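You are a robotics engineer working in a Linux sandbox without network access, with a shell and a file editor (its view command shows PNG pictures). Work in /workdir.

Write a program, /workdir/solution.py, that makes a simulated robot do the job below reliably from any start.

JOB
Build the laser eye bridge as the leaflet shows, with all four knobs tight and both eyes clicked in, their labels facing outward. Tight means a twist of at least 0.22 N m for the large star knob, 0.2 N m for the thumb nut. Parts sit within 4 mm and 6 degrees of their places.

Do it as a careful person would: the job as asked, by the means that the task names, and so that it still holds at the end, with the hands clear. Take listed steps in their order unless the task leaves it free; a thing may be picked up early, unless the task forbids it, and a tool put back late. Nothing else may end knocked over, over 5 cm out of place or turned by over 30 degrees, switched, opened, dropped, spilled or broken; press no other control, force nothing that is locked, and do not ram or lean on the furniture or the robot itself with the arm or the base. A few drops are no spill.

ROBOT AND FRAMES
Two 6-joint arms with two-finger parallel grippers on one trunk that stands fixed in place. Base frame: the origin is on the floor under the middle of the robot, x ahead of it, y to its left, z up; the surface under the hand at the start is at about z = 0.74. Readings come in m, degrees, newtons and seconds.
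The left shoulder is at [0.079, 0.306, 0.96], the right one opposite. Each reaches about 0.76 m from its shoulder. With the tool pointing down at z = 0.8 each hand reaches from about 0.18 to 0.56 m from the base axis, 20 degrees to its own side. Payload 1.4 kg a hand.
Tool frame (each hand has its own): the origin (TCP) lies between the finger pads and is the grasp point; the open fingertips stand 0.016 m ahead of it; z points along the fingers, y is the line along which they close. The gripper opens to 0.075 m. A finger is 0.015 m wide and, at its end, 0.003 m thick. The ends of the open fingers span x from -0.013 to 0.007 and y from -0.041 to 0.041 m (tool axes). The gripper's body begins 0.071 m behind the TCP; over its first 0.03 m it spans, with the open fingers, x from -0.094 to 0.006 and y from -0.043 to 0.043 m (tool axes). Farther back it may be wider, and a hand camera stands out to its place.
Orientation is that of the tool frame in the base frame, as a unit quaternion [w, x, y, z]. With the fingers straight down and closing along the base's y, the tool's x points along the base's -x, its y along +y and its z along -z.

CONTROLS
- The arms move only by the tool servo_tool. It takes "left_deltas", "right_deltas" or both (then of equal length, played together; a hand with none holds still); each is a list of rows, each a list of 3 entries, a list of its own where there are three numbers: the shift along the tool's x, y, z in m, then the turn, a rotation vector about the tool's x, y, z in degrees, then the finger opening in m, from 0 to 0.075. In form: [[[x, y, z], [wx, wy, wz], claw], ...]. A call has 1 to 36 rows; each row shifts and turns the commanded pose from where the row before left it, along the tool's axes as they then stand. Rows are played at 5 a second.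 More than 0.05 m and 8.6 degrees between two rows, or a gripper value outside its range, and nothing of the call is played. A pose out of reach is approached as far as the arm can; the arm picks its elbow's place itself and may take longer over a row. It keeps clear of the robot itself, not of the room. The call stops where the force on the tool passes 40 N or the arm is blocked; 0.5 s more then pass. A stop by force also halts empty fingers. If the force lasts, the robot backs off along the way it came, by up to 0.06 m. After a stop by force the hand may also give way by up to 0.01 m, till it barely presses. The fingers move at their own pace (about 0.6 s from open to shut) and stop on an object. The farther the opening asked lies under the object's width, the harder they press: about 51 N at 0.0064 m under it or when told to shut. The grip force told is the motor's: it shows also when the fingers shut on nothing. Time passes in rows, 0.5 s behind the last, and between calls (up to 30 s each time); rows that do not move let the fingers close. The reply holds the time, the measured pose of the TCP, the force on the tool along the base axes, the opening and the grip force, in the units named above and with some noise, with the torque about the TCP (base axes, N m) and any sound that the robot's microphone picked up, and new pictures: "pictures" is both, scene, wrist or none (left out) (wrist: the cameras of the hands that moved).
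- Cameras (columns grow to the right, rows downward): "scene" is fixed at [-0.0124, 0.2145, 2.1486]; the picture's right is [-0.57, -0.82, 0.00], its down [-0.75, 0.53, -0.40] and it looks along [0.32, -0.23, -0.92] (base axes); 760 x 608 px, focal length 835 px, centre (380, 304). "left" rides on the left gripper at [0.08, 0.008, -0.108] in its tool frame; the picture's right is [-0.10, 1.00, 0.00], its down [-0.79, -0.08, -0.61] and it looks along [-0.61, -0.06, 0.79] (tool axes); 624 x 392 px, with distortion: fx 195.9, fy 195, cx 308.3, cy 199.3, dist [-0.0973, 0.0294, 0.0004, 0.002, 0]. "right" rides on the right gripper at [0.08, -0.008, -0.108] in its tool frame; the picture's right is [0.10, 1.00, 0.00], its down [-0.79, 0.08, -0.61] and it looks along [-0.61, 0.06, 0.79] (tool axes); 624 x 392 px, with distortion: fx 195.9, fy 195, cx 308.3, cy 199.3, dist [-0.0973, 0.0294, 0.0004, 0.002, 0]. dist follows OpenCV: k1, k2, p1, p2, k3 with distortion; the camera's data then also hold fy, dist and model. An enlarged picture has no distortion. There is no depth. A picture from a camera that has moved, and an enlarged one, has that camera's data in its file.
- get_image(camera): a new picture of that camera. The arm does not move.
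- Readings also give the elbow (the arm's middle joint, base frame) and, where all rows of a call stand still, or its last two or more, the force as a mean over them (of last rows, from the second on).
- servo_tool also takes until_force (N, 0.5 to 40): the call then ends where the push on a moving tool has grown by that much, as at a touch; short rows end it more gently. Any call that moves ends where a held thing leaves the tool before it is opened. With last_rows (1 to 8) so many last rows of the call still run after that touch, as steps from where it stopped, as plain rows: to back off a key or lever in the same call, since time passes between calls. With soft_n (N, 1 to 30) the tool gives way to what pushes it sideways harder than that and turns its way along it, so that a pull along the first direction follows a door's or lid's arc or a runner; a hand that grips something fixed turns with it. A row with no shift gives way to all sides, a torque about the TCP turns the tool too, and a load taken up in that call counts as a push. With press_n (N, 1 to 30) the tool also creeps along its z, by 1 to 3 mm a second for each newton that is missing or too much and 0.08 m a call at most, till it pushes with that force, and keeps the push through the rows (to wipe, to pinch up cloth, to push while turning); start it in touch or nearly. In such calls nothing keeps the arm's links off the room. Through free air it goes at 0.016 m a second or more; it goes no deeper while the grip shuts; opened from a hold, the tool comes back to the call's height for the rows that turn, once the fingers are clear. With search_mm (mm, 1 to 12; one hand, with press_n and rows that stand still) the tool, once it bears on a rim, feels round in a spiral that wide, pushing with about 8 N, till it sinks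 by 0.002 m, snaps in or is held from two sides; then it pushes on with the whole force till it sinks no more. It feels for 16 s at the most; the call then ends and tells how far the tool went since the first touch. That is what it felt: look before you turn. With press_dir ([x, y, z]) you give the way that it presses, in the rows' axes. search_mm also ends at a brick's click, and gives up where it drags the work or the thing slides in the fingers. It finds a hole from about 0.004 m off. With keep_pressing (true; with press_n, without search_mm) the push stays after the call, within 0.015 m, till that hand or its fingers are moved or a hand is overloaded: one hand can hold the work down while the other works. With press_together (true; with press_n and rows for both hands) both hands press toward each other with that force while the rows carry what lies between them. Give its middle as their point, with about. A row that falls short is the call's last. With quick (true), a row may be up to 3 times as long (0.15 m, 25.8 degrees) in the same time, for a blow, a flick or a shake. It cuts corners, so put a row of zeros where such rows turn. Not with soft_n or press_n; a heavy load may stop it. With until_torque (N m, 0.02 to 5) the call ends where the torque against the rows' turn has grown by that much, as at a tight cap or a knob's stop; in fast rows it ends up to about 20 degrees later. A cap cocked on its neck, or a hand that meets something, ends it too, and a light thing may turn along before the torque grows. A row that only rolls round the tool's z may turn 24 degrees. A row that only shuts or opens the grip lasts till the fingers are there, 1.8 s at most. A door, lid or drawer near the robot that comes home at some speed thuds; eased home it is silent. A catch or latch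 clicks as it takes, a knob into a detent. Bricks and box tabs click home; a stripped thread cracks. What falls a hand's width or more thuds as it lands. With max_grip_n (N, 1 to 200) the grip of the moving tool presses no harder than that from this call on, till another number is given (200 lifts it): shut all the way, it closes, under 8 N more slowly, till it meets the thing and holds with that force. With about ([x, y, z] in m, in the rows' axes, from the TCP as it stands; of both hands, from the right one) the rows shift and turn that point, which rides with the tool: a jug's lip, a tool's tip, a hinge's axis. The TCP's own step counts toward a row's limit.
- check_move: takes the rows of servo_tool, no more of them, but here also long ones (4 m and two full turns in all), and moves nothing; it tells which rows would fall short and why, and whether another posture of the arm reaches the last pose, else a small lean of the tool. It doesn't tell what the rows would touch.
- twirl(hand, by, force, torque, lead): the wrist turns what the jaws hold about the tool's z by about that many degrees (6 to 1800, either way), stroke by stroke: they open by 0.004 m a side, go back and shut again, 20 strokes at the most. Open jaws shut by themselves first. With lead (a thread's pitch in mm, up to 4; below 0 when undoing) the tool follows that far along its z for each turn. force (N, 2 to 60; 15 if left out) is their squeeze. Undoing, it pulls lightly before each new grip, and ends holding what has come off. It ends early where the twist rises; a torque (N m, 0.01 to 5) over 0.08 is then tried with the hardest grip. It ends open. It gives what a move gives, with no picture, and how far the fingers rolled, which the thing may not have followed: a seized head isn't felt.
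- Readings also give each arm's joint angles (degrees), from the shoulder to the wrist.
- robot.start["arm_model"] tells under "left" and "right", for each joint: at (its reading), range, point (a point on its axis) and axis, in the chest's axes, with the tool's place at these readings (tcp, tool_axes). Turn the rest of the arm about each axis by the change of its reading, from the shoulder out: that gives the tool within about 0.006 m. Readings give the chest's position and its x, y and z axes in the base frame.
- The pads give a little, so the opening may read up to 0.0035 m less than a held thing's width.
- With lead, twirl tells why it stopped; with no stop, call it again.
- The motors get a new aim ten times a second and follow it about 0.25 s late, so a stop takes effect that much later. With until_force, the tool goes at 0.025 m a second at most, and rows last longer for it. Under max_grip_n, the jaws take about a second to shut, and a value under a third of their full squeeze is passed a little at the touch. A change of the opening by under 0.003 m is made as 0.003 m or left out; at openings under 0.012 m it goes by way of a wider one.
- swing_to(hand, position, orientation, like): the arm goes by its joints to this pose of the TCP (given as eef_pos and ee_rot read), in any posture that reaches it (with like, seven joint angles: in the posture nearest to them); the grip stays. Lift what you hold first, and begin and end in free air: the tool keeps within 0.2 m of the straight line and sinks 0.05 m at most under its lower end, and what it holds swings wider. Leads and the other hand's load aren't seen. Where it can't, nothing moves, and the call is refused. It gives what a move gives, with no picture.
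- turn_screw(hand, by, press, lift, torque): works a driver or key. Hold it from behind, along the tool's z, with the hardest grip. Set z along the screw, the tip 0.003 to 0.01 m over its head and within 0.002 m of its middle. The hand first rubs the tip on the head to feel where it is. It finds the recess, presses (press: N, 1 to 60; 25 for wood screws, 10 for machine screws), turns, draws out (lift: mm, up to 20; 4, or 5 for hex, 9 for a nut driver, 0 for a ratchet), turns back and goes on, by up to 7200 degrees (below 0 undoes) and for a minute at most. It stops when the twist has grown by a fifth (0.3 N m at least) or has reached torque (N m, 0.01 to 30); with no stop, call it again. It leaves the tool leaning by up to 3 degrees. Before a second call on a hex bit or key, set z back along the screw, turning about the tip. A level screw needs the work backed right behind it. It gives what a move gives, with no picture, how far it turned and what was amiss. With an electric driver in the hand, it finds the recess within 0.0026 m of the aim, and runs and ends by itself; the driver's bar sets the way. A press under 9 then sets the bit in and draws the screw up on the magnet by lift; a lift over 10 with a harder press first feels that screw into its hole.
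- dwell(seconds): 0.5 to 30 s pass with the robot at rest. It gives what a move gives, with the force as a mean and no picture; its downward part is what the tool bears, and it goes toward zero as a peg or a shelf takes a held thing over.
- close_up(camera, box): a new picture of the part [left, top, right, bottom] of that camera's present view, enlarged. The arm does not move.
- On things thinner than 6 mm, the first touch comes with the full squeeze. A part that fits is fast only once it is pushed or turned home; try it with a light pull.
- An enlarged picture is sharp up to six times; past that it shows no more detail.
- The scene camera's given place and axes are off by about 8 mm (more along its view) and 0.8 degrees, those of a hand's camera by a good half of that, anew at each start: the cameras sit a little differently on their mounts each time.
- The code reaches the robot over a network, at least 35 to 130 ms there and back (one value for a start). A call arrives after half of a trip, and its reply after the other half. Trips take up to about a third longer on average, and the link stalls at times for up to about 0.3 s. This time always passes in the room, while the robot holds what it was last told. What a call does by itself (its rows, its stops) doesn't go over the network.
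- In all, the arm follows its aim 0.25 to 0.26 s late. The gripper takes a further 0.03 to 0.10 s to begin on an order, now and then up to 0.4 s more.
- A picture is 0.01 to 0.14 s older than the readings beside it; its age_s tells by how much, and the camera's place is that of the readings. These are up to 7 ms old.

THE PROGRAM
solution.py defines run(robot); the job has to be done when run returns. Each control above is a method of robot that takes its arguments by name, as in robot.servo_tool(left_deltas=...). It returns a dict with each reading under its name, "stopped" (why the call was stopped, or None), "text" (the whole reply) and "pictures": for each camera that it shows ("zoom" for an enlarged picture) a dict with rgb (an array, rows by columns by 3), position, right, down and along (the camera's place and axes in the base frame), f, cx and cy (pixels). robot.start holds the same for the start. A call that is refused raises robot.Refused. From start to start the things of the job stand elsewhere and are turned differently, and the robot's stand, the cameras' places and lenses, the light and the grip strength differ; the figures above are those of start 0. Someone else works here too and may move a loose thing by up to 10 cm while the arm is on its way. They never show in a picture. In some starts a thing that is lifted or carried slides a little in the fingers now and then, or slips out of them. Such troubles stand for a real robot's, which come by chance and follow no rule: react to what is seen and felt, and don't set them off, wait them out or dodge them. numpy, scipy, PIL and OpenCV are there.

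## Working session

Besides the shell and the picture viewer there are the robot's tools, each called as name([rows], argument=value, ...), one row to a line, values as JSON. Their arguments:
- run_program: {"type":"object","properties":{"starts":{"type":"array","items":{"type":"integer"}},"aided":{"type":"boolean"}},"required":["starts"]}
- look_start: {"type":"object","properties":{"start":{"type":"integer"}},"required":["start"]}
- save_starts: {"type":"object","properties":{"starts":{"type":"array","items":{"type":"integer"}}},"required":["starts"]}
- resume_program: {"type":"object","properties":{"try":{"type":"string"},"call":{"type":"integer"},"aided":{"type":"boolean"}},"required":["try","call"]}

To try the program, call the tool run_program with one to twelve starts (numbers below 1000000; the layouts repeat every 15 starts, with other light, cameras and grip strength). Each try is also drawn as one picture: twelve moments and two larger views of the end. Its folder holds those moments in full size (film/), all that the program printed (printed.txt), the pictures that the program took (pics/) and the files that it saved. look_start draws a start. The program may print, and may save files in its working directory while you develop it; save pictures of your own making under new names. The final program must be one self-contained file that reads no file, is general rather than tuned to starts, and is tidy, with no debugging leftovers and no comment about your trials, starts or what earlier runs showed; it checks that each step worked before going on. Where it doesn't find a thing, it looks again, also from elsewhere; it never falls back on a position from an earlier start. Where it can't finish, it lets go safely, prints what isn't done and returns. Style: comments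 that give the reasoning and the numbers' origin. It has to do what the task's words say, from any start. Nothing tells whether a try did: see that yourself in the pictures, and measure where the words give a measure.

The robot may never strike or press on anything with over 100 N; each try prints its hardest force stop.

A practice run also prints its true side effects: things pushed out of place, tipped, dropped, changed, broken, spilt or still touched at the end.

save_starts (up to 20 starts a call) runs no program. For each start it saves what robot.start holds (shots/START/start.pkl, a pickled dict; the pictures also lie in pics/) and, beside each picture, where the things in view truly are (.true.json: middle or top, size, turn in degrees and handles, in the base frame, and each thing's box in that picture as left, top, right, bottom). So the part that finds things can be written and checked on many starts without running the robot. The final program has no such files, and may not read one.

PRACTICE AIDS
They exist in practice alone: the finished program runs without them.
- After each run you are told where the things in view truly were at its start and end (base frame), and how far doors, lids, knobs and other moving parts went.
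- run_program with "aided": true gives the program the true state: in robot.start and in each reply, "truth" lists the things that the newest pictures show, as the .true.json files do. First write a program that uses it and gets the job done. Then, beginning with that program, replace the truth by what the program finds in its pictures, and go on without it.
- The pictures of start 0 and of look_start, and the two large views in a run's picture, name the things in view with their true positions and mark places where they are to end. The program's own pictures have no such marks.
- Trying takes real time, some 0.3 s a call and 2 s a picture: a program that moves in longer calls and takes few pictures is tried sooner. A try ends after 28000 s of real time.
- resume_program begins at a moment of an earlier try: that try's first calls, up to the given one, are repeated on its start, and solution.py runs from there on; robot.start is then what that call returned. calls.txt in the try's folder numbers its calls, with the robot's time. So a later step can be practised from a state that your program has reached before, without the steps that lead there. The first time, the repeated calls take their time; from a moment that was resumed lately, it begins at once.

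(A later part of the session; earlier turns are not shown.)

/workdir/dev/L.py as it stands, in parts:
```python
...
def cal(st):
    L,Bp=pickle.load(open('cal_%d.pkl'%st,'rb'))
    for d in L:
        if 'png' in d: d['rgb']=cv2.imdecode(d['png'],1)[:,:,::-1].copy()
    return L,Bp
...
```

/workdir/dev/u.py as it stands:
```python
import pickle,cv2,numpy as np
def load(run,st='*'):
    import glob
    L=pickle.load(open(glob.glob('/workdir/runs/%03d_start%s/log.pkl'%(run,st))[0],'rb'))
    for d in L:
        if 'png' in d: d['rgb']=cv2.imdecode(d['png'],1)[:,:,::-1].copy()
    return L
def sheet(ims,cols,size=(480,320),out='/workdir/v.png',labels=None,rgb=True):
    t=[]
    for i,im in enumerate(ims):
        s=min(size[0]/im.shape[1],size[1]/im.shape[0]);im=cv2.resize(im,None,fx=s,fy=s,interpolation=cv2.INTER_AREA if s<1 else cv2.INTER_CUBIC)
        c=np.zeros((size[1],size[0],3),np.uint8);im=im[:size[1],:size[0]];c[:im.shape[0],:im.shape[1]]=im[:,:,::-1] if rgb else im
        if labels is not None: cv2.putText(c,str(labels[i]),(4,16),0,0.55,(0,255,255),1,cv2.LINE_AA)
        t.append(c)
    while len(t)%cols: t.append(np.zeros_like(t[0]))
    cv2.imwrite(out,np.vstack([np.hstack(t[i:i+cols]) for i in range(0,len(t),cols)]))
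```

```bash
cd /workdir; for f in m1 m2 m4 m5 m6 exp1 exp2; do echo "#### $f"; cat dev/$f.py; done; cat dev/mk.sh
```

```text
#### m1
from L import *
def base(pl=320,py0=-55,py1=38,pz=6,pb=.7,sx=125,sw=32,sh=32,ch=16.4,hw=14,cd=1.5,fy=-23,fl=151,fw=34,fil=143,fiw=26,fz=9.5,ll=120,lw=15,ly=17.5,lz=0):
    s=Shape();y=(py0+py1)/2;w=py1-py0;NG=(1,-.7,1)
    s.loft([rect(pl,w,0,0,y),rect(pl,w,pz-pb,0,y),rect(pl-2*pb,w-2*pb,pz,0,y)],tint=NG,weight=.5,skip=(0,1),solid=False)
    s.rows=s.rows[:0];s.mark(rect(pl,w,pz-pb,0,y),tint=NG,weight=.5)
    for x in(-sx,sx):
        s.loft([rect(sw,sw,pz,x),rect(sw,sw,sh,x)])
        s.mark(rect(ch,ch,sh,x),weight=.5)
    s.loft([rect(fl,fw,pz,0,fy),rect(fl,fw,fz,0,fy)],tint=DARK,crease=0,solid=False)
    V0,V1=rect(fil,fiw,pz,0,fy),rect(fil,fiw,fz,0,fy);n=unit(np.cross([0,0,1.],np.roll(V0,-1,0)-V0));up=np.array([0,0,1.])
    s.edges(V0,np.roll(V0,-1,0),n,-up,0,DARK,1,-n+up);s.edges(V1,np.roll(V1,-1,0),n,up,0,DARK,1)
    for i in range(4):
        j=(i+1)%4;s.solid(np.vstack([V0[[i,j]],V1[[i,j]],rect(fl,fw,pz,0,fy)[[i,j]],rect(fl,fw,fz,0,fy)[[i,j]]]))
    s.mark(rect(ll,lw,pz+lz,0,ly),tint=DARK)
    return s
if __name__=='__main__':
    L=load(4);B=base().done();T0=frame(rz(-90*D),[.508,-.095,.74]);obs=[];ims=[]
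    for i,d in enumerate(L):
        if d['tag']=='cal' or d['tag'][:2]=='w_':
            v=View(d)
            c=seek(B,[T0@frame(rz(a*D)) for a in(-6,-3,0,3,6)],v,30,3)
            if not c: continue
            T,q,n,C=fit(B,c[0][1],[v],[.02]*3+[.1]*3,(8,6,4,3,2,1.5))
            d['T']=T;d['q']=q
            if d['tag']=='cal':
                z=View(L[i+1]);T2,q2,n2,C=fit(B,T,[z],[.02]*3+[.1]*3,(4,3,2,1.5))
                print(i,round(c[0][0],2),round(q,2),round(q2,2),logm(inv(T0)@T)*[1e3,1e3,1e3,1/D,1/D,1/D],logm(inv(T)@T2)*[1e3,1e3,1e3,1/D,1/D,1/D])
                obs.append([[z],T2])
    import inspect
    par={k:p.default for k,p in inspect.signature(base).parameters.items()}
    for it in range(2): bundle(base,par,[k for k in par if k not in('sx','pz','hw','cd')],obs)
    pickle.dump((par,[o[1] for o in obs]),open('m1.pkl','wb'))
    B=base(**par).done()
    sheet([draw(o[0][0],[(B,o[1])]) for o in obs[::12]],2,(940,590))
#### m2
from L import *
from m1 import base
import inspect
par,Ts=pickle.load(open('m1.pkl','rb'))
L=load(4);T0=frame(rz(-90*D),[.508,-.095,.74]);obs=[];I=[]
B=base(**par).done();S=[1e3,1e3,1e3,1/D,1/D,1/D]
for i,d in enumerate(L):
    if d['tag']=='cal':
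        v=View(d);z=View(L[i+1])
        c=seek(B,[T0@frame(rz(a*D)) for a in(-6,-3,0,3,6)],v,30,3)
        T,q,n,C=fit(B,c[0][1],[v],[.02]*3+[.1]*3,(8,6,4,3,2,1.5))
        T,q,n,C=fit(B,T,[v,z],[.02]*3+[.1]*3,(4,3,2,1.5))
        obs.append([[z],T]);I.append(i)
for it in range(2): bundle(base,par,[k for k in par if k not in('sx','pz','hw','cd')],obs,(2,2,1.5,1.5))
B=base(**par).done();out=[];DD=[]
for i,o in zip(I,obs):
    v=View(L[i]);z=o[0][0];T=o[1];T2,q,n,C=fit(B,T,[v],[.02]*3+[.1]*3,(2,1.5,1.5));_,q2,n2,C2=fit(B,T,[z],[.02]*3+[.1]*3,(1.5,))
    Pc=inv(z.T)@T;Pw=inv(v.T)@T2
    DD.append(np.r_[(Pw[:3,3]-Pc[:3,3])*1e3,Rot.from_matrix(Pw[:3,:3]@Pc[:3,:3].T).as_rotvec()/D,q,q2,v.project(T2[:3,3])[0]-v.project(T[:3,3])[0],logm(inv(v.T)@z.T)[:3]*1e3])
    out.append(dict(h=L[i]['h'],r=L[i]['r'],cmd=L[i]['cmd'],read=z.read,P=Pc,C=C2))
DD=np.array(DD);print(np.median(DD,0));print(DD.std(0));print(DD.min(0))
pickle.dump((par,out),open('m2.pkl','wb'))
#### m4
from L import *
from m1 import base
from scipy.optimize import least_squares
par,_=pickle.load(open('m2.pkl','rb'));B=base(**par).done()
def nomcam(h):
    s=1 if h=='left' else -1
    return frame(Rot.from_matrix(np.array([[-.0975*s,.9952,0],[-.7866,-.0771*s,-.6126],[-.6097,-.0597*s,.7904]]).T).as_matrix(),[.08,.0075*s,-.1086])
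def readq(r,h):
    q=canon(h,r[h+'_joint angles']);T=fk(h,q);w=r[h+'_ee_rot'];R=Rot.from_quat([*w[1:],w[0]]).as_matrix()
    f=lambda q:(lambda T:np.r_[(T[:3,3]-r[h+'_eef_pos'])/1e-4,Rot.from_matrix(T[:3,:3]@R.T).as_rotvec()/(.05*D)])(fk(h,q))
    e=f(q);J=np.array([(f(q+1e-6*a)-e)/1e-6 for a in np.eye(6)]).T
    return q-np.linalg.solve(J.T@J+np.eye(6)/(.04*D)**2,J.T@e)
def calib(L,T0):
    O=[];last={}
    for i,d in enumerate(L):
        h=d['h']
        if h=='scene': continue
        d['q']=readq(d['r'],h);qc=ik(h,d['cmd'][h])
        if qc is None: qc=d['q']
        if h not in last: last[h]=(qc,np.zeros(6))
        s=np.clip(last[h][1]+(qc-last[h][0])/(.5*D),-1,1);last[h]=(qc,s);d['dir']=s
    for i,d in enumerate(L):
        if d['tag']=='cal':
            v=View(d);z=View(L[i+1])
            c=seek(B,[T0@frame(rz(a*D)) for a in(-6,-3,0,3,6)],v,30,3)
            T,q,n,C=fit(B,c[0][1],[v],[.02]*3+[.1]*3,(8,6,4,3,2,1.5))
            T,q,n,C=fit(B,T,[z],[.02]*3+[.1]*3,(6,4,3,2,1.5,1.5))
            if q>.8: O.append(dict(d,P=inv(z.T)@T))
            else: print('bad',i,q)
    def cam(o,x):
        y=x[3:].reshape(2,-1)[int(o['h']=='right')];T=fk(o['h'],o['q']+y[:6]-y[12:18]*o['dir']);M=nomcam(o['h']);M=frame(p=y[6:9])@M@expm(np.r_[0,0,0,y[9:12]]);return T,M
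    def res(x,show=False):
        Bp=frame(p=[x[0],x[1],0])@T0@frame(rz(x[2]));out=[]
        for o in O:
            T,M=cam(o,x);C=T@M;out.append(np.r_[(inv(C)@Bp)[:3,3]-o['P'][:3,3],logm(inv(C)@Bp@inv(o['P']))[3:]]*[1e3,1e3,1e3,1/D,1/D,1/D])
        out=np.array(out)
        if show: return out,Bp
        return np.r_[(out/[.3,.3,.3,.1,.1,.1]).ravel(),(x[3:].reshape(2,-1)/np.r_[[3*D]*6,[.005]*3,[.5*D]*3,[.2*D]*6]).ravel()]
    s=least_squares(res,np.zeros(39),loss='soft_l1');r,Bp=res(s.x,True);sd=np.sqrt(np.diag(np.linalg.inv(s.jac.T@s.jac)))
    print('rms',r.std(0),Bp[:3,3]*1e3,s.x[2]/D)
    for y in list(s.x[3:].reshape(2,-1))+[sd[3:21]]: print('  ',y[:6]/D,y[6:9]*1e3,y[9:12]/D,y[12:18]/D)
    for d in L:
        if d['h']!='scene': d['tool'],d['mount']=cam(d,s.x)
        else: d['tool']=fk('left',readq(d['r'],'left')+s.x[3:9])
        d.pop('rgb',None)
    return Bp
if __name__=='__main__':
  for run,st,y in[(4,0,-.09),(5,8,.11),(5,10,.11)]:
    L=load(run,st);Bp=calib(L,frame(rz(-90*D),[.508,y,.74]));pickle.dump((L,Bp),open('cal_%d.pkl'%st,'wb'))
#### m5
from L import *
from m4 import B
L,Bp=pickle.load(open('cal_10.pkl','rb'))
for d in L: d['rgb']=cv2.imdecode(d['png'],1)[:,:,::-1].copy()
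i=[i for i,d in enumerate(L) if d['tag']=='s_base'][0]
v=View(L[i]);c=seek(B,[Bp],v,120,4);T,q,n,C=fit(B,c[0][1],[v],[.01]*3+[.015]*3,(8,6,4,2,1.5));print(q,logm(inv(Bp)@T)*1e3);corr=Bp@inv(T)
ims=[]
for i,pl in((53,'xz'),(55,'yz')):
    v=View(L[i]);v.T=corr@v.T;T=L[i]['tool'];a,b=np.meshgrid(np.arange(-170,130,1/3),np.arange(-230,40,1/3))
    P=np.stack([a,0*a,b] if pl=='xz' else [0*a+5,a+20,b],-1)*MM
    im=v.sample(v.project(apply(T,P))[0]);im=(255*(im/255)**.6).astype(np.uint8).copy()
    for x in range(-160,130,20):
        u=(x+170)*3;cv2.line(im,(u,0),(u,900),(0,200,255) if x+(20 if pl=='yz' else 0) else(255,0,0),1);cv2.putText(im,str(x+(20 if pl=='yz' else 0)),(u+2,12),0,.4,(255,255,0))
    for z in range(-220,40,20): u=(z+230)*3;cv2.line(im,(0,u),(900,u),(0,200,255) if z else (255,0,0),1);cv2.putText(im,str(z),(2,u-2),0,.4,(255,255,0))
    ims.append(im)
sheet(ims,2,(900,810))
#### m6
from L import *
import functools
ZS=[-50,-36,-22,-10,2,13,16]
@functools.lru_cache(64)
def finger(sg,xs,ys,x1,yi):
    s=Shape();R=[]
    for z,x0,y,xx,y0 in zip(ZS,xs,ys,x1,yi):
        R.append(rect(xx-x0,y-y0,z,(xx+x0)/2,sg*(y+y0)/2))
    s.loft(R,tint=DARK,crease=0,solid=False,skip=(0,));return s.done()
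par=dict(zip(['x%d'%i for i in range(7)],[-92,-61,-42,-29,-18,-9.5,-6]));par.update(zip(['y%d'%i for i in range(7)],[23,17,11,6,4,2.5,1.5]));par.update(xa=5.5,xb=4,yi=0,yj=0)
V=[]
for st in(8,10):
    L,Bp=cal(st)
    for d in L:
        if d['tag']=='fing':
            c='%d%s'%(st,d['h'][0]);V.append((c,View(d),d['mount'],d['r'][d['h']+'_width']))
            for k in range(6): par[c+str(k)]=0
def scene(p):
    S=[];F={sg:finger(sg,tuple(p['x%d'%i] for i in range(7)),tuple(p['y%d'%i] for i in range(7)),(p['xa'],)*6+(p['xb'],),(p['yi'],)*6+(p['yj'],)) for sg in(-1,1)}
    for c,v,M,w in V:
        v.T=M;E=expm(np.array([p[c+str(k)] for k in range(6)])*[MM,MM,MM,D,D,D])
        for sg in(-1,1):
            if w>.01: S.append((F[sg],E@frame(p=[0,sg*w/2,0]),v,()))
    return S
sig=lambda f:5 if f[0] in 'xy' else [.5,1.2,.5,.2,.2,.2][int(f[-1])]
lsq(scene,par,[k for k in par if k[0] not in'xy'],sig,(20,14,10,6))
lsq(scene,par,list(par),sig,(10,8,6,4,3,2,2))
S=scene(par);sheet([draw(S[i][2],[S[i][:2],S[i+1][:2]]) for i in(0,4,12,20)],2,(900,560))
#### exp1
import pickle,cv2
LOG=[]
def inv(T):
    o=np.eye(4);o[:3,:3]=T[:3,:3].T;o[:3,3]=-T[:3,:3].T@T[:3,3];return o
def pose(r,h):
    q=r[h+'_ee_rot'];T=np.eye(4);T[:3,:3]=Rot.from_quat([q[1],q[2],q[3],q[0]]).as_matrix();T[:3,3]=r[h+'_eef_pos'];return T
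def tool(az,th,roll=0):
    return rz(az*D)@ry(np.pi-th*D)@rz(roll*D)
class X:
    def __init__(s,robot):
        s.rb=robot;s.r=robot.start;s.cmd={h:pose(s.r,h) for h in SH};s.w={h:0.075 for h in SH}
    def go(s,h,T):
        q0=ik(h,s.cmd[h]);q1=ik(h,T)
        if q1 is None: return False
        if q0 is None: q0=canon(h,s.r[h+'_joint angles'])
        n=int(np.ceil(max(np.abs(q1-q0).max()/D/5,np.linalg.norm(T[:3,3]-s.cmd[h][:3,3])/0.03,1)))
        while True:
            Ts=[s.cmd[h]]+[fk(h,q0+(q1-q0)*(i+1)/n) for i in range(n)]
            ds=[inv(a)@b for a,b in zip(Ts,Ts[1:])]
            rows=[[d[:3,3].tolist(),(Rot.from_matrix(d[:3,:3]).as_rotvec()/D).tolist(),s.w[h]] for d in ds]
            if max(np.linalg.norm(r[0]) for r in rows)<.045 and max(np.linalg.norm(r[1]) for r in rows)<8: break
            n+=2
        rows+=[[[0,0,0],[0,0,0],s.w[h]]]*2
        for i in range(0,len(rows),36):
            s.r=s.rb.servo_tool(**{h+'_deltas':rows[i:i+36]})
            if s.r['stopped']: print('STOP',s.r['stopped'])
        s.cmd[h]=T;return True
    def log(s,tag,h,p):
        d={k:v for k,v in p.items() if k!='rgb'};d['png']=cv2.imencode('.png',p['rgb'][:,:,::-1])[1]
        d.update(tag=tag,h=h,r={k:v for k,v in s.r.items() if k not in('pictures','text','arm_model')},cmd={k:v.copy() for k,v in s.cmd.items()});LOG.append(d)
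    def shot(s,h,tag):
        p=s.rb.get_image(camera=h)['pictures'][h];s.log(tag,h,p);return p
    def zoom(s,h,p,P,rad,tag):
        C=np.array([p['right'],p['down'],p['along']]);v=C@(np.array(P)-p['position'])
        x=v[:2]/v[2];k=p.get('dist',np.zeros(5));r2=x@x;x=x*(1+k[0]*r2+k[1]*r2*r2)
        u=x*p['f']+[p['cx'],p['cy']];H,W=p['rgb'].shape[:2];a=max(rad/v[2]*p['f'],H/12);b=a*W/H
        box=[int(max(0,u[0]-b)),int(max(0,u[1]-a)),int(min(W,u[0]+b)),int(min(H,u[1]+a))]
        try: z=s.rb.close_up(camera=h,box=box)['pictures']['zoom'];s.log(tag,h,z)
        except s.rb.Refused as e: print('ref',box,e)
def aim(P,az,th,roll,x,z):
    T=np.eye(4);T[:3,:3]=tool(az,th,roll);T[:3,3]=np.array(P)-T[:3,:3]@[x,0,z];return T
def safe(T):
    pts=np.array([[0,0,.016],[.08,0,-.108],[-.094,.04,-.07],[-.094,-.04,-.07]])@T[:3,:3].T+T[:3,3]
    return pts[:,2].min()>0.825 and pts[:,0].max()<0.585 and (pts[1,0]>0.25 or pts[1,2]>0.95) and T[0,3]>0.24
def run(robot):
    x=X(robot);rng=np.random.default_rng(0)
    park={'left':aim([0.25,0.5,0.95],30,10,0,0,0),'right':aim([0.25,-0.55,0.95],-30,10,0,0,0)}
    B=np.array([0.49,-0.085,0.75])
    for h in SH: x.go(h,park[h])
    sc=x.shot('scene','scene')
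    for t in robot.start['truth']: x.zoom('scene',sc,t['centre'],max(t['size'])*.45,'s_'+t['name'])
    for dy in(-.11,0,.11): x.zoom('scene',sc,B+[0,dy,0],.03,'s_base')
    for h in SH:
        n=0;sg=1 if h=='left' else -1;L=[]
        while len(L)<22:
            T=aim(B+[0,rng.uniform(-.06,.06),0],-sg*rng.uniform(-40,90),rng.uniform(-10,45),rng.uniform(-25,25),rng.uniform(-.03,.04),rng.uniform(.09,.26))
            if safe(T) and ik(h,T) is not None and T[2,3]>.86: L.append(T)
        for T in L:
            x.go(h,T);p=x.shot(h,'cal');x.zoom(h,p,B,.11,'calz')
        for t in robot.start['truth']:
            if sg*t['centre'][1]<0 or t['centre'] not in([.31,-.345,.769],[.45,-.437,.748],[.461,.251,.753],[.309,.096,.753],[.414,-.272,.748],[.31,.256,.749],[.558,-.557,.748]): continue
            for az in(-100,-50,0,50,100):
                for th in(30,20,10,0):
                    T=aim(t['centre'],az,th,0,-0.0,.115)
                    if safe(T) and ik(h,T) is not None:
                        x.go(h,T);p=x.shot(h,'w_'+t['name']);x.zoom(h,p,t['centre'],max(t['size'])*.5+.012,'z_'+t['name']);break
        x.go(h,park[h])
    pickle.dump(LOG,open('log.pkl','wb'))
#### exp2
def run(robot):
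    x=X(robot);rng=np.random.default_rng(1)
    side=robot.start['pictures']['scene']['position'][2]<1.3
    park={'left':aim([0.25,0.5,0.95],30,10,0,0,0),'right':aim([0.25,-0.55,0.95],-30,10,0,0,0)}
    B=np.array([0.49,0.13,0.75])
    for h in SH: x.go(h,park[h])
    for h in SH:
        sg=1 if h=='left' else -1;L=[]
        while len(L)<(12 if h=='left' else 8):
            T=aim(B+[0,rng.uniform(-.06,.06),0],-sg*rng.uniform(-80,110),rng.uniform(-10,45),rng.uniform(-25,25),rng.uniform(-.03,.02),rng.uniform(.14,.26))
            if safe(T) and ik(h,T) is not None and T[2,3]>.86: L.append(T)
        for T in L:
            x.go(h,T);p=x.shot(h,'cal');x.zoom(h,p,B,.13,'calz')
        x.go(h,park[h])
        for w in(0.075,0.05,0.025,0.0):
            x.w[h]=w;x.go(h,park[h]);x.log('fing',h,robot.close_up(camera=h,box=[225,160,395,266])['pictures']['zoom'])
        x.w[h]=0.075
    h='left'
    if side:
        sc=x.shot('scene','scene');x.zoom('scene',sc,B,.06,'s_base')
        for az,th in((10,0),(-80,0),(100,0),(10,45)):
            for w in(0.075,0.0):
                x.w[h]=w;T=aim([.36,.3,.86],az,th,0,0,0);x.go(h,T)
                sc=x.shot('scene','hand');x.zoom('scene',sc,T[:3,3]+T[:3,:3]@[-.01,0,-.09],.125,'handz')
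    else:
        for az,th in((0,55),(30,45),(-30,50),(0,75),(0,35),(45,70)):
            for P in([.63,.36,.88],[.63,.42,.86]):
                T=aim(P,az,th,0,0.0,.075)
                if x.go(h,T): p=x.shot(h,'w_post');x.zoom(h,p,P,.025,'z_post');x.zoom(h,p,[P[0],P[1],.82],.08,'z_post')
        x.go(h,aim([.4,.3,.93],0,10,0,0,0))
        for az in(-80,-40,0):
            for P in([.345-.01,.086+.1,.757],[.345,.086,.757]):
                T=aim(P,az,15,0,0.0,.115)
                if x.go(h,T): p=x.shot(h,'w_bar');x.zoom(h,p,P,.04,'z_bar');x.zoom(h,p,[.345,.086,.757],.11,'z_bar')
        x.w[h]=0
        for th in(10,40):
            x.go(h,aim([.4,.38,.85],10,th,0,0,0))
            for z in list(range(780,660,-12))+list(range(680,800,20)):
                x.go(h,aim([.4,.38,z/1e3],10,th,0,0,0));r=x.r;LOG.append(dict(tag='press',h=h,r={k:v for k,v in r.items() if k!='pictures'},cmd=dict(x.cmd)))
                if r['stopped']: break
    pickle.dump(LOG,open('log.pkl','wb'))
#!/bin/bash
cd /workdir; (sed '/^if __name__/,$d' dev/kin.py; cat "$@") > solution.py
```

View /workdir/leaf.png

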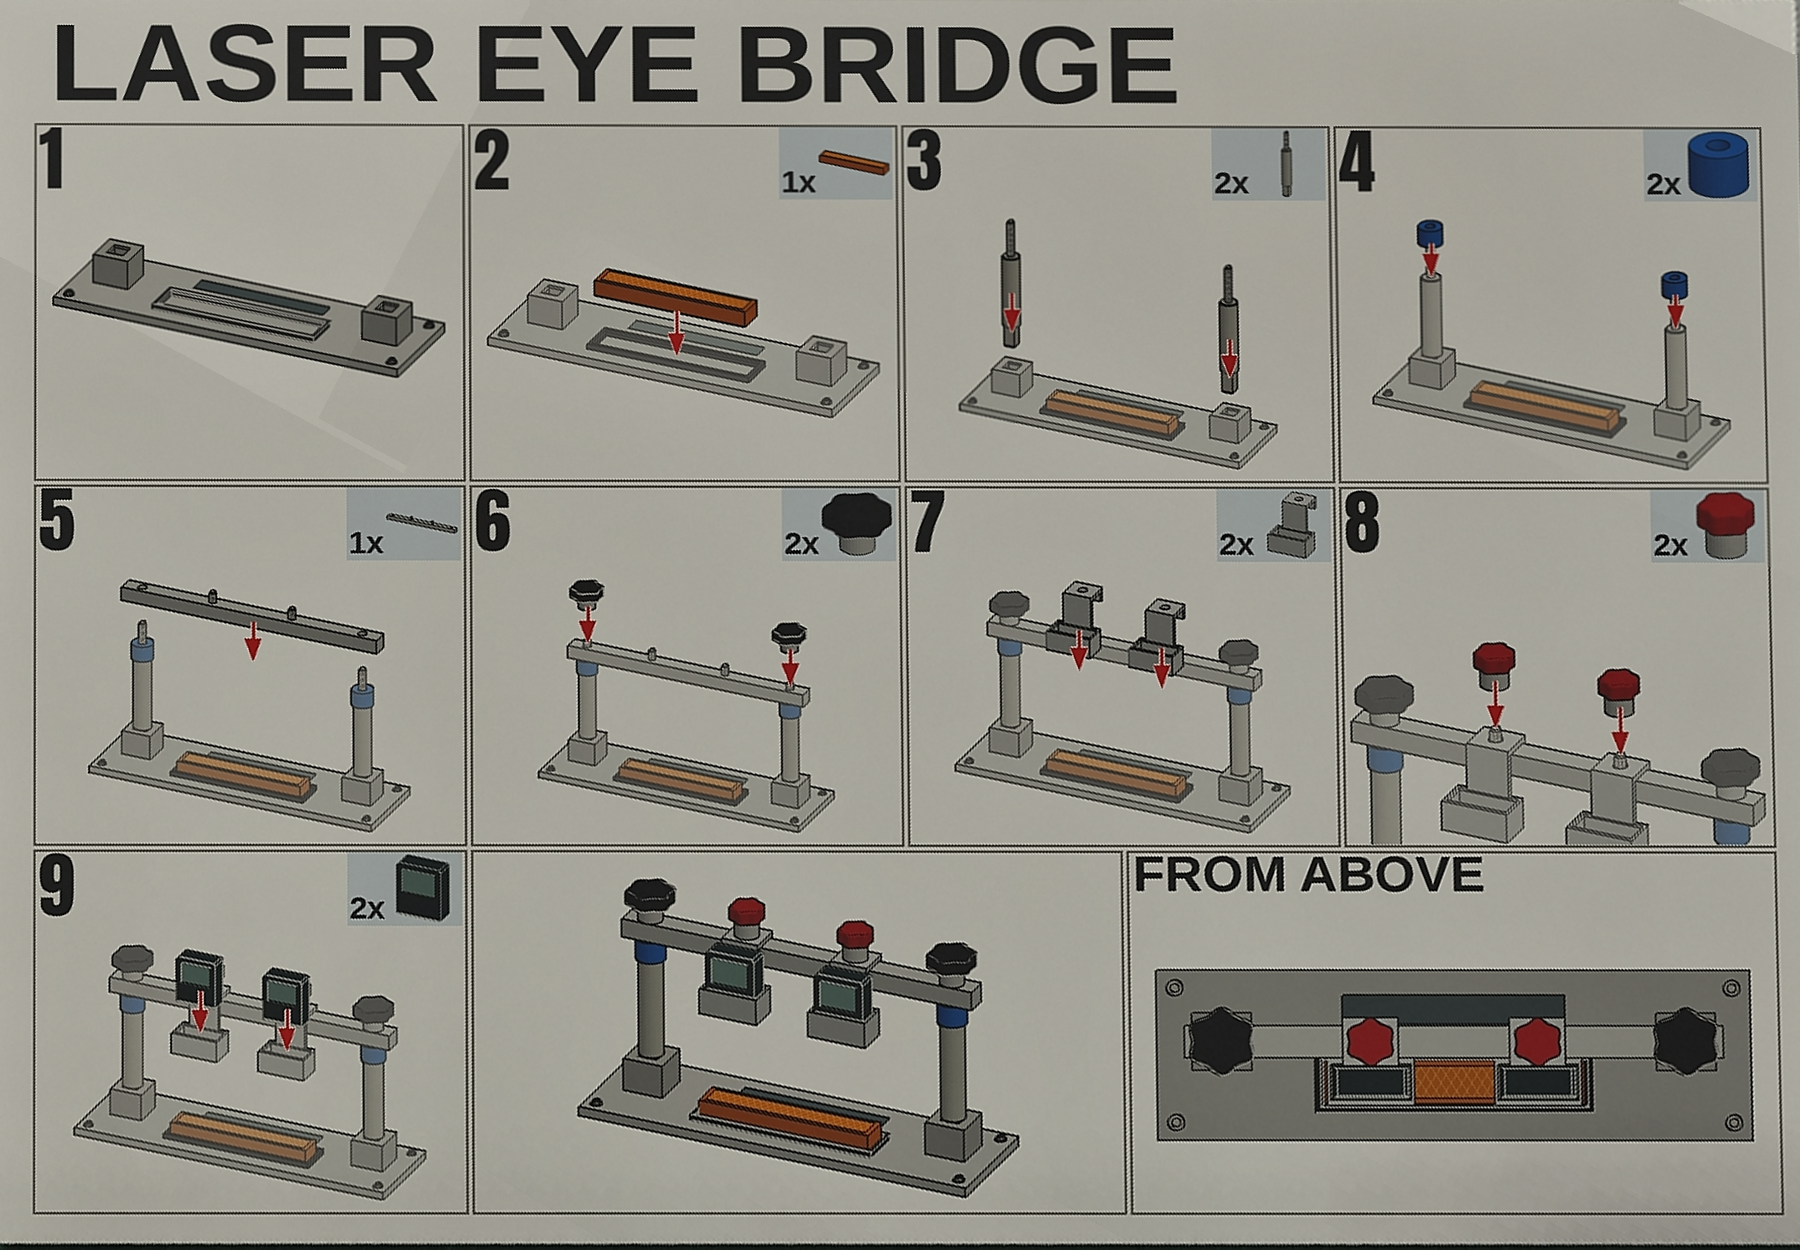

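View /workdir/start0/pics/000_scene.png

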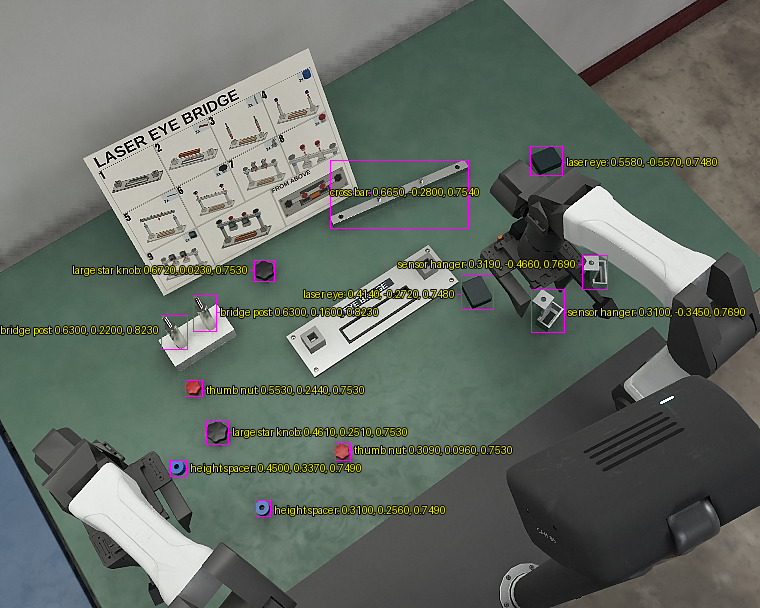

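```bash
cd /workdir; ls shots/0 shots/0/pics; python3 - <<'E'
import json,glob
for i in range(15):
    S={}
    for f in glob.glob('shots/%d/pics/*.true.json'%i):
        J=json.load(open(f))
        J=J if isinstance(J,list) else J.get('things',J)
        for t in J: S[(t['name'],tuple(t['centre']))]=t
    print(i,' | '.join('%s %d %d %s'%(k[0].split()[-1],k[1][0]*1e3,k[1][1]*1e3,round(t.get('yaw_deg',t.get('turn',0)))) for k,t in sorted(S.items())))
print(t)
E
cd dev; python3 - <<'E'
from L import *
for st in(0,8):
    L,Bp=cal(st)
    print(st,[(i,d['tag']) for i,d in enumerate(L) if d['tag'][:2] in('z_','s_')])
L,Bp=cal(0)
I=[i for i,d in enumerate(L) if d['tag'][:2]=='z_']
sheet([L[i]['rgb'] for i in I],6,(312,196),labels=I)
E
```

```text
shots/0:
pics
start.pkl

shots/0/pics:
000_left.json
000_left.png
000_left.true.json
000_right.json
000_right.png
000_right.true.json
000_scene.json
000_scene.png
000_scene.true.json
0 post 630 160 0 | post 630 220 0 | bar 665 -280 0 | spacer 310 256 0 | spacer 450 337 0 | knob 461 251 0 | knob 672 23 0 | eye 414 -272 0 | eye 558 -557 0 | strip 450 -437 0 | hanger 310 -345 0 | hanger 319 -466 0 | nut 309 96 0 | nut 553 244 0
1 post 630 260 0 | post 630 320 0 | bar 523 -354 0 | spacer 587 391 0 | spacer 734 270 0 | knob 349 432 0 | knob 425 -20 0 | eye 360 -243 0 | eye 598 -122 0 | strip 713 -452 0 | hanger 353 -22 0 | hanger 442 -227 0 | nut 434 263 0 | nut 581 160 0
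2 post 630 260 0 | post 630 320 0 | bar 675 -198 0 | spacer 357 82 0 | spacer 604 416 0 | knob 486 276 0 | knob 535 358 0 | eye 237 -171 0 | eye 356 -147 0 | strip 389 -473 0 | hanger 536 -247 0 | hanger 564 -130 0 | nut 432 82 0 | nut 562 231 0
3 post 630 310 0 | post 630 370 0 | bar 628 -46 0 | spacer 396 48 0 | spacer 531 450 0 | knob 438 190 0 | knob 607 185 0 | eye 516 -415 0 | eye 622 -456 0 | strip 520 -203 0 | hanger 421 -384 0 | hanger 735 -189 0 | nut 372 395 0 | nut 373 350 0
4 post 630 260 0 | post 630 320 0 | bar 616 -102 0 | spacer 563 277 0 | spacer 564 164 0 | knob 339 60 0 | knob 567 81 0 | eye 582 -392 0 | eye 704 -262 0 | strip 328 -421 0 | hanger 419 -140 0 | hanger 432 -324 0 | nut 398 384 0 | nut 471 470 0
5 post 630 360 0 | post 630 420 0 | bar 619 -218 0 | spacer 276 366 0 | spacer 574 131 0 | knob 418 556 0 | knob 583 275 0 | eye 342 -61 0 | eye 395 -173 0 | strip 436 -240 0 | hanger 262 53 0 | hanger 583 -406 0 | nut 555 340 0 | nut 624 223 0
6 post 630 210 0 | post 630 270 0 | bar 619 -233 0 | spacer 408 -43 0 | spacer 672 84 0 | knob 436 423 0 | knob 597 76 0 | eye 470 -495 0 | eye 545 -310 0 | strip 675 -447 0 | hanger 362 -464 0 | hanger 756 -320 0 | nut 283 147 0 | nut 551 280 0
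7 post 630 210 0 | post 630 270 0 | bar 626 -80 0 | spacer 343 282 0 | spacer 552 299 0 | knob 419 47 0 | knob 421 218 0 | eye 371 -228 0 | eye 534 -424 0 | strip 338 -340 0 | hanger 442 -122 0 | hanger 602 -322 0 | nut 476 340 0 | nut 627 343 0
8 post 630 360 0 | post 630 420 0 | bar 345 86 0 | spacer 564 223 0 | spacer 679 275 0 | knob 426 110 0 | knob 579 173 0 | eye 556 -92 0 | eye 762 -323 0 | strip 443 -286 0 | hanger 455 -103 0 | hanger 489 -425 0 | nut 525 430 0 | nut 741 272 0
9 post 630 360 0 | post 630 420 0 | bar 662 -242 0 | spacer 251 452 0 | spacer 599 532 0 | knob 566 144 0 | knob 594 244 0 | eye 405 16 0 | eye 562 -103 0 | strip 405 -138 0 | hanger 422 -265 0 | hanger 585 -342 0 | nut 382 141 0 | nut 442 299 0
10 post 630 360 0 | post 630 420 0 | bar 698 -297 0 | spacer 545 503 0 | spacer 597 114 0 | knob 474 361 0 | knob 660 498 0 | eye 227 -124 0 | eye 380 -106 0 | strip 559 -338 0 | hanger 416 13 0 | hanger 477 -179 0 | nut 357 172 0 | nut 595 215 0
11 post 630 210 0 | post 630 270 0 | bar 662 -182 0 | spacer 418 70 0 | spacer 562 29 0 | knob 598 103 0 | knob 660 107 0 | eye 406 -83 0 | eye 540 -278 0 | strip 406 -328 0 | hanger 517 -393 0 | hanger 571 -185 0 | nut 351 88 0 | nut 459 302 0
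12 post 630 360 0 | post 630 420 0 | bar 651 -100 0 | spacer 461 556 0 | spacer 485 391 0 | knob 422 172 0 | knob 559 234 0 | eye 378 49 0 | eye 605 133 0 | strip 428 -408 0 | hanger 380 -42 0 | hanger 478 -82 0 | nut 346 298 0 | nut 639 227 0
13 post 630 260 0 | post 630 320 0 | bar 634 -228 0 | spacer 433 337 0 | spacer 601 162 0 | knob 395 28 0 | knob 597 36 0 | eye 346 -286 0 | eye 536 -344 0 | strip 625 -472 0 | hanger 261 -61 0 | hanger 497 -222 0 | nut 360 122 0 | nut 512 171 0
14 post 630 160 0 | post 630 220 0 | bar 660 -146 0 | spacer 379 -112 0 | spacer 586 73 0 | knob 285 -41 0 | knob 355 193 0 | eye 371 -174 0 | eye 455 -554 0 | strip 709 -538 0 | hanger 396 -353 0 | hanger 411 -263 0 | nut 561 270 0 | nut 563 -30 0
{'name': 'laser eye', 'centre': [0.455, -0.554, 0.748], 'size': [0.04, 0.017, 0.05], 'yaw': 95.0, 'tilt': 90, 'foot_top_z': [0.74, 0.757], 'box': [70, 207, 103, 226]}
0 [(1, 's_cross bar'), (2, 's_bridge post'), (3, 's_height spacer'), (4, 's_sensor hanger'), (5, 's_bridge post'), (6, 's_height spacer'), (7, 's_sensor hanger'), (8, 's_reflector strip'), (9, 's_large star knob'), (10, 's_thumb nut'), (11, 's_laser eye'), (12, 's_large star knob'), (13, 's_thumb nut'), (14, 's_laser eye'), (15, 's_base'), (16, 's_base'), (17, 's_base'), (63, 'z_height spacer'), (65, 'z_height spacer'), (67, 'z_height spacer'), (69, 'z_height spacer'), (71, 'z_height spacer'), (73, 'z_large star knob'), (75, 'z_large star knob'), (77, 'z_large star knob'), (79, 'z_large star knob'), (81, 'z_large star knob'), (83, 'z_thumb nut'), (85, 'z_thumb nut'), (87, 'z_thumb nut'), (89, 'z_thumb nut'), (135, 'z_sensor hanger'), (137, 'z_sensor hanger'), (139, 'z_sensor hanger'), (141, 'z_sensor hanger'), (143, 'z_sensor hanger'), (145, 'z_reflector strip'), (147, 'z_reflector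 strip'), (149, 'z_reflector strip'), (151, 'z_reflector strip'), (153, 'z_reflector strip'), (155, 'z_laser eye'), (157, 'z_laser eye'), (159, 'z_laser eye'), (161, 'z_laser eye'), (163, 'z_laser eye'), (165, 'z_laser eye'), (167, 'z_laser eye')]
8 [(49, 'z_post'), (50, 'z_post'), (52, 'z_post'), (53, 'z_post'), (55, 'z_post'), (56, 'z_post'), (58, 'z_post'), (59, 'z_post'), (61, 'z_post'), (62, 'z_post'), (64, 'z_post'), (65, 'z_post'), (67, 'z_post'), (68, 'z_post'), (70, 'z_post'), (71, 'z_post'), (73, 'z_post'), (74, 'z_post'), (76, 'z_post'), (77, 'z_post'), (79, 'z_post'), (80, 'z_post'), (82, 'z_post'), (83, 'z_post'), (85, 'z_bar'), (86, 'z_bar'), (88, 'z_bar'), (89, 'z_bar'), (91, 'z_bar'), (92, 'z_bar'), (94, 'z_bar'), (95, 'z_bar'), (97, 'z_bar'), (98, 'z_bar'), (100, 'z_bar'), (101, 'z_bar')]
```

View /workdir/v.png

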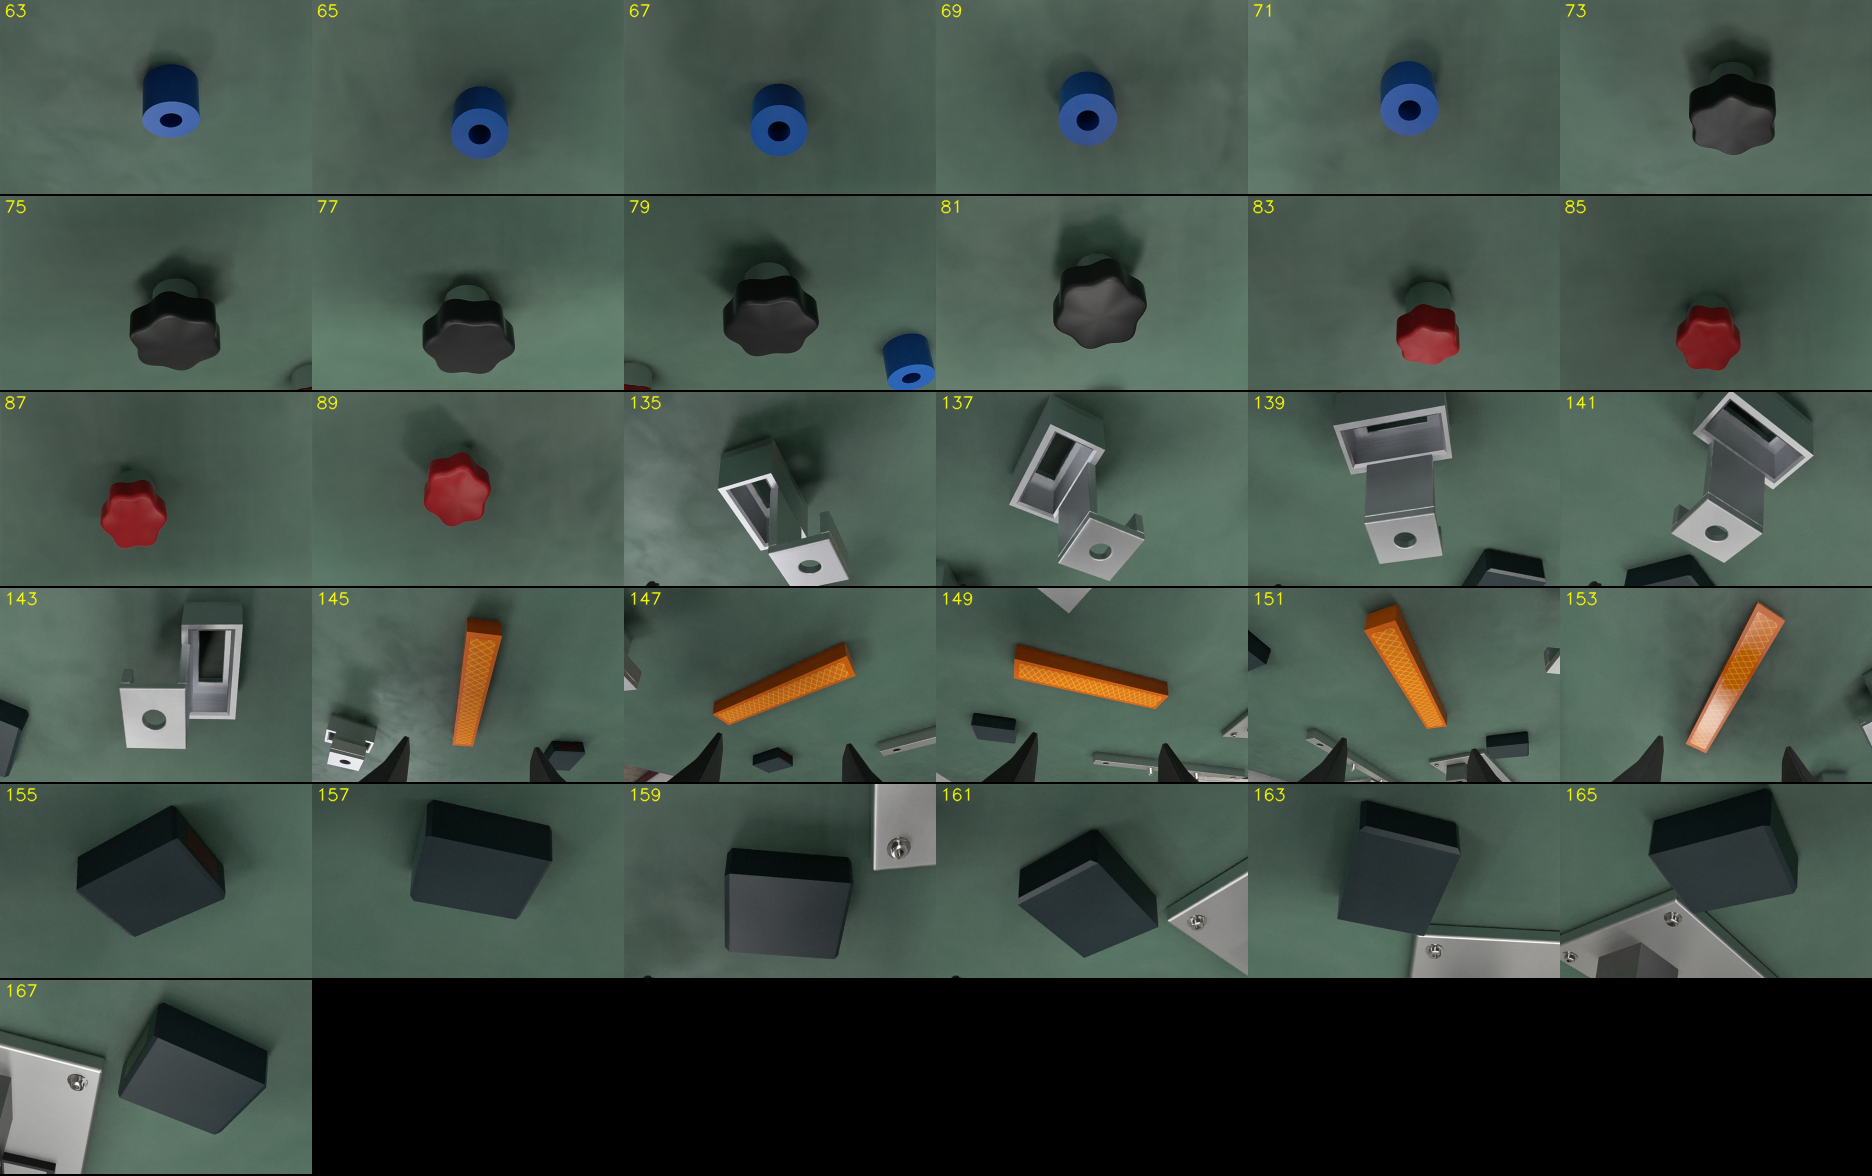

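```bash
cd /workdir/dev; python3 - <<'E'
from L import *
L,Bp=cal(8)
I=[i for i,d in enumerate(L) if d['tag'][:2]=='z_']
sheet([L[i]['rgb'][::-1,::-1] for i in I],6,(312,196),labels=I)
L,Bp=cal(0)
sheet([L[i]['rgb'][::-1,::-1] for i in (135,137,139,141,143,79)],3,(624,392),out='/workdir/v1.png')
E
```

```text
(no output)
```

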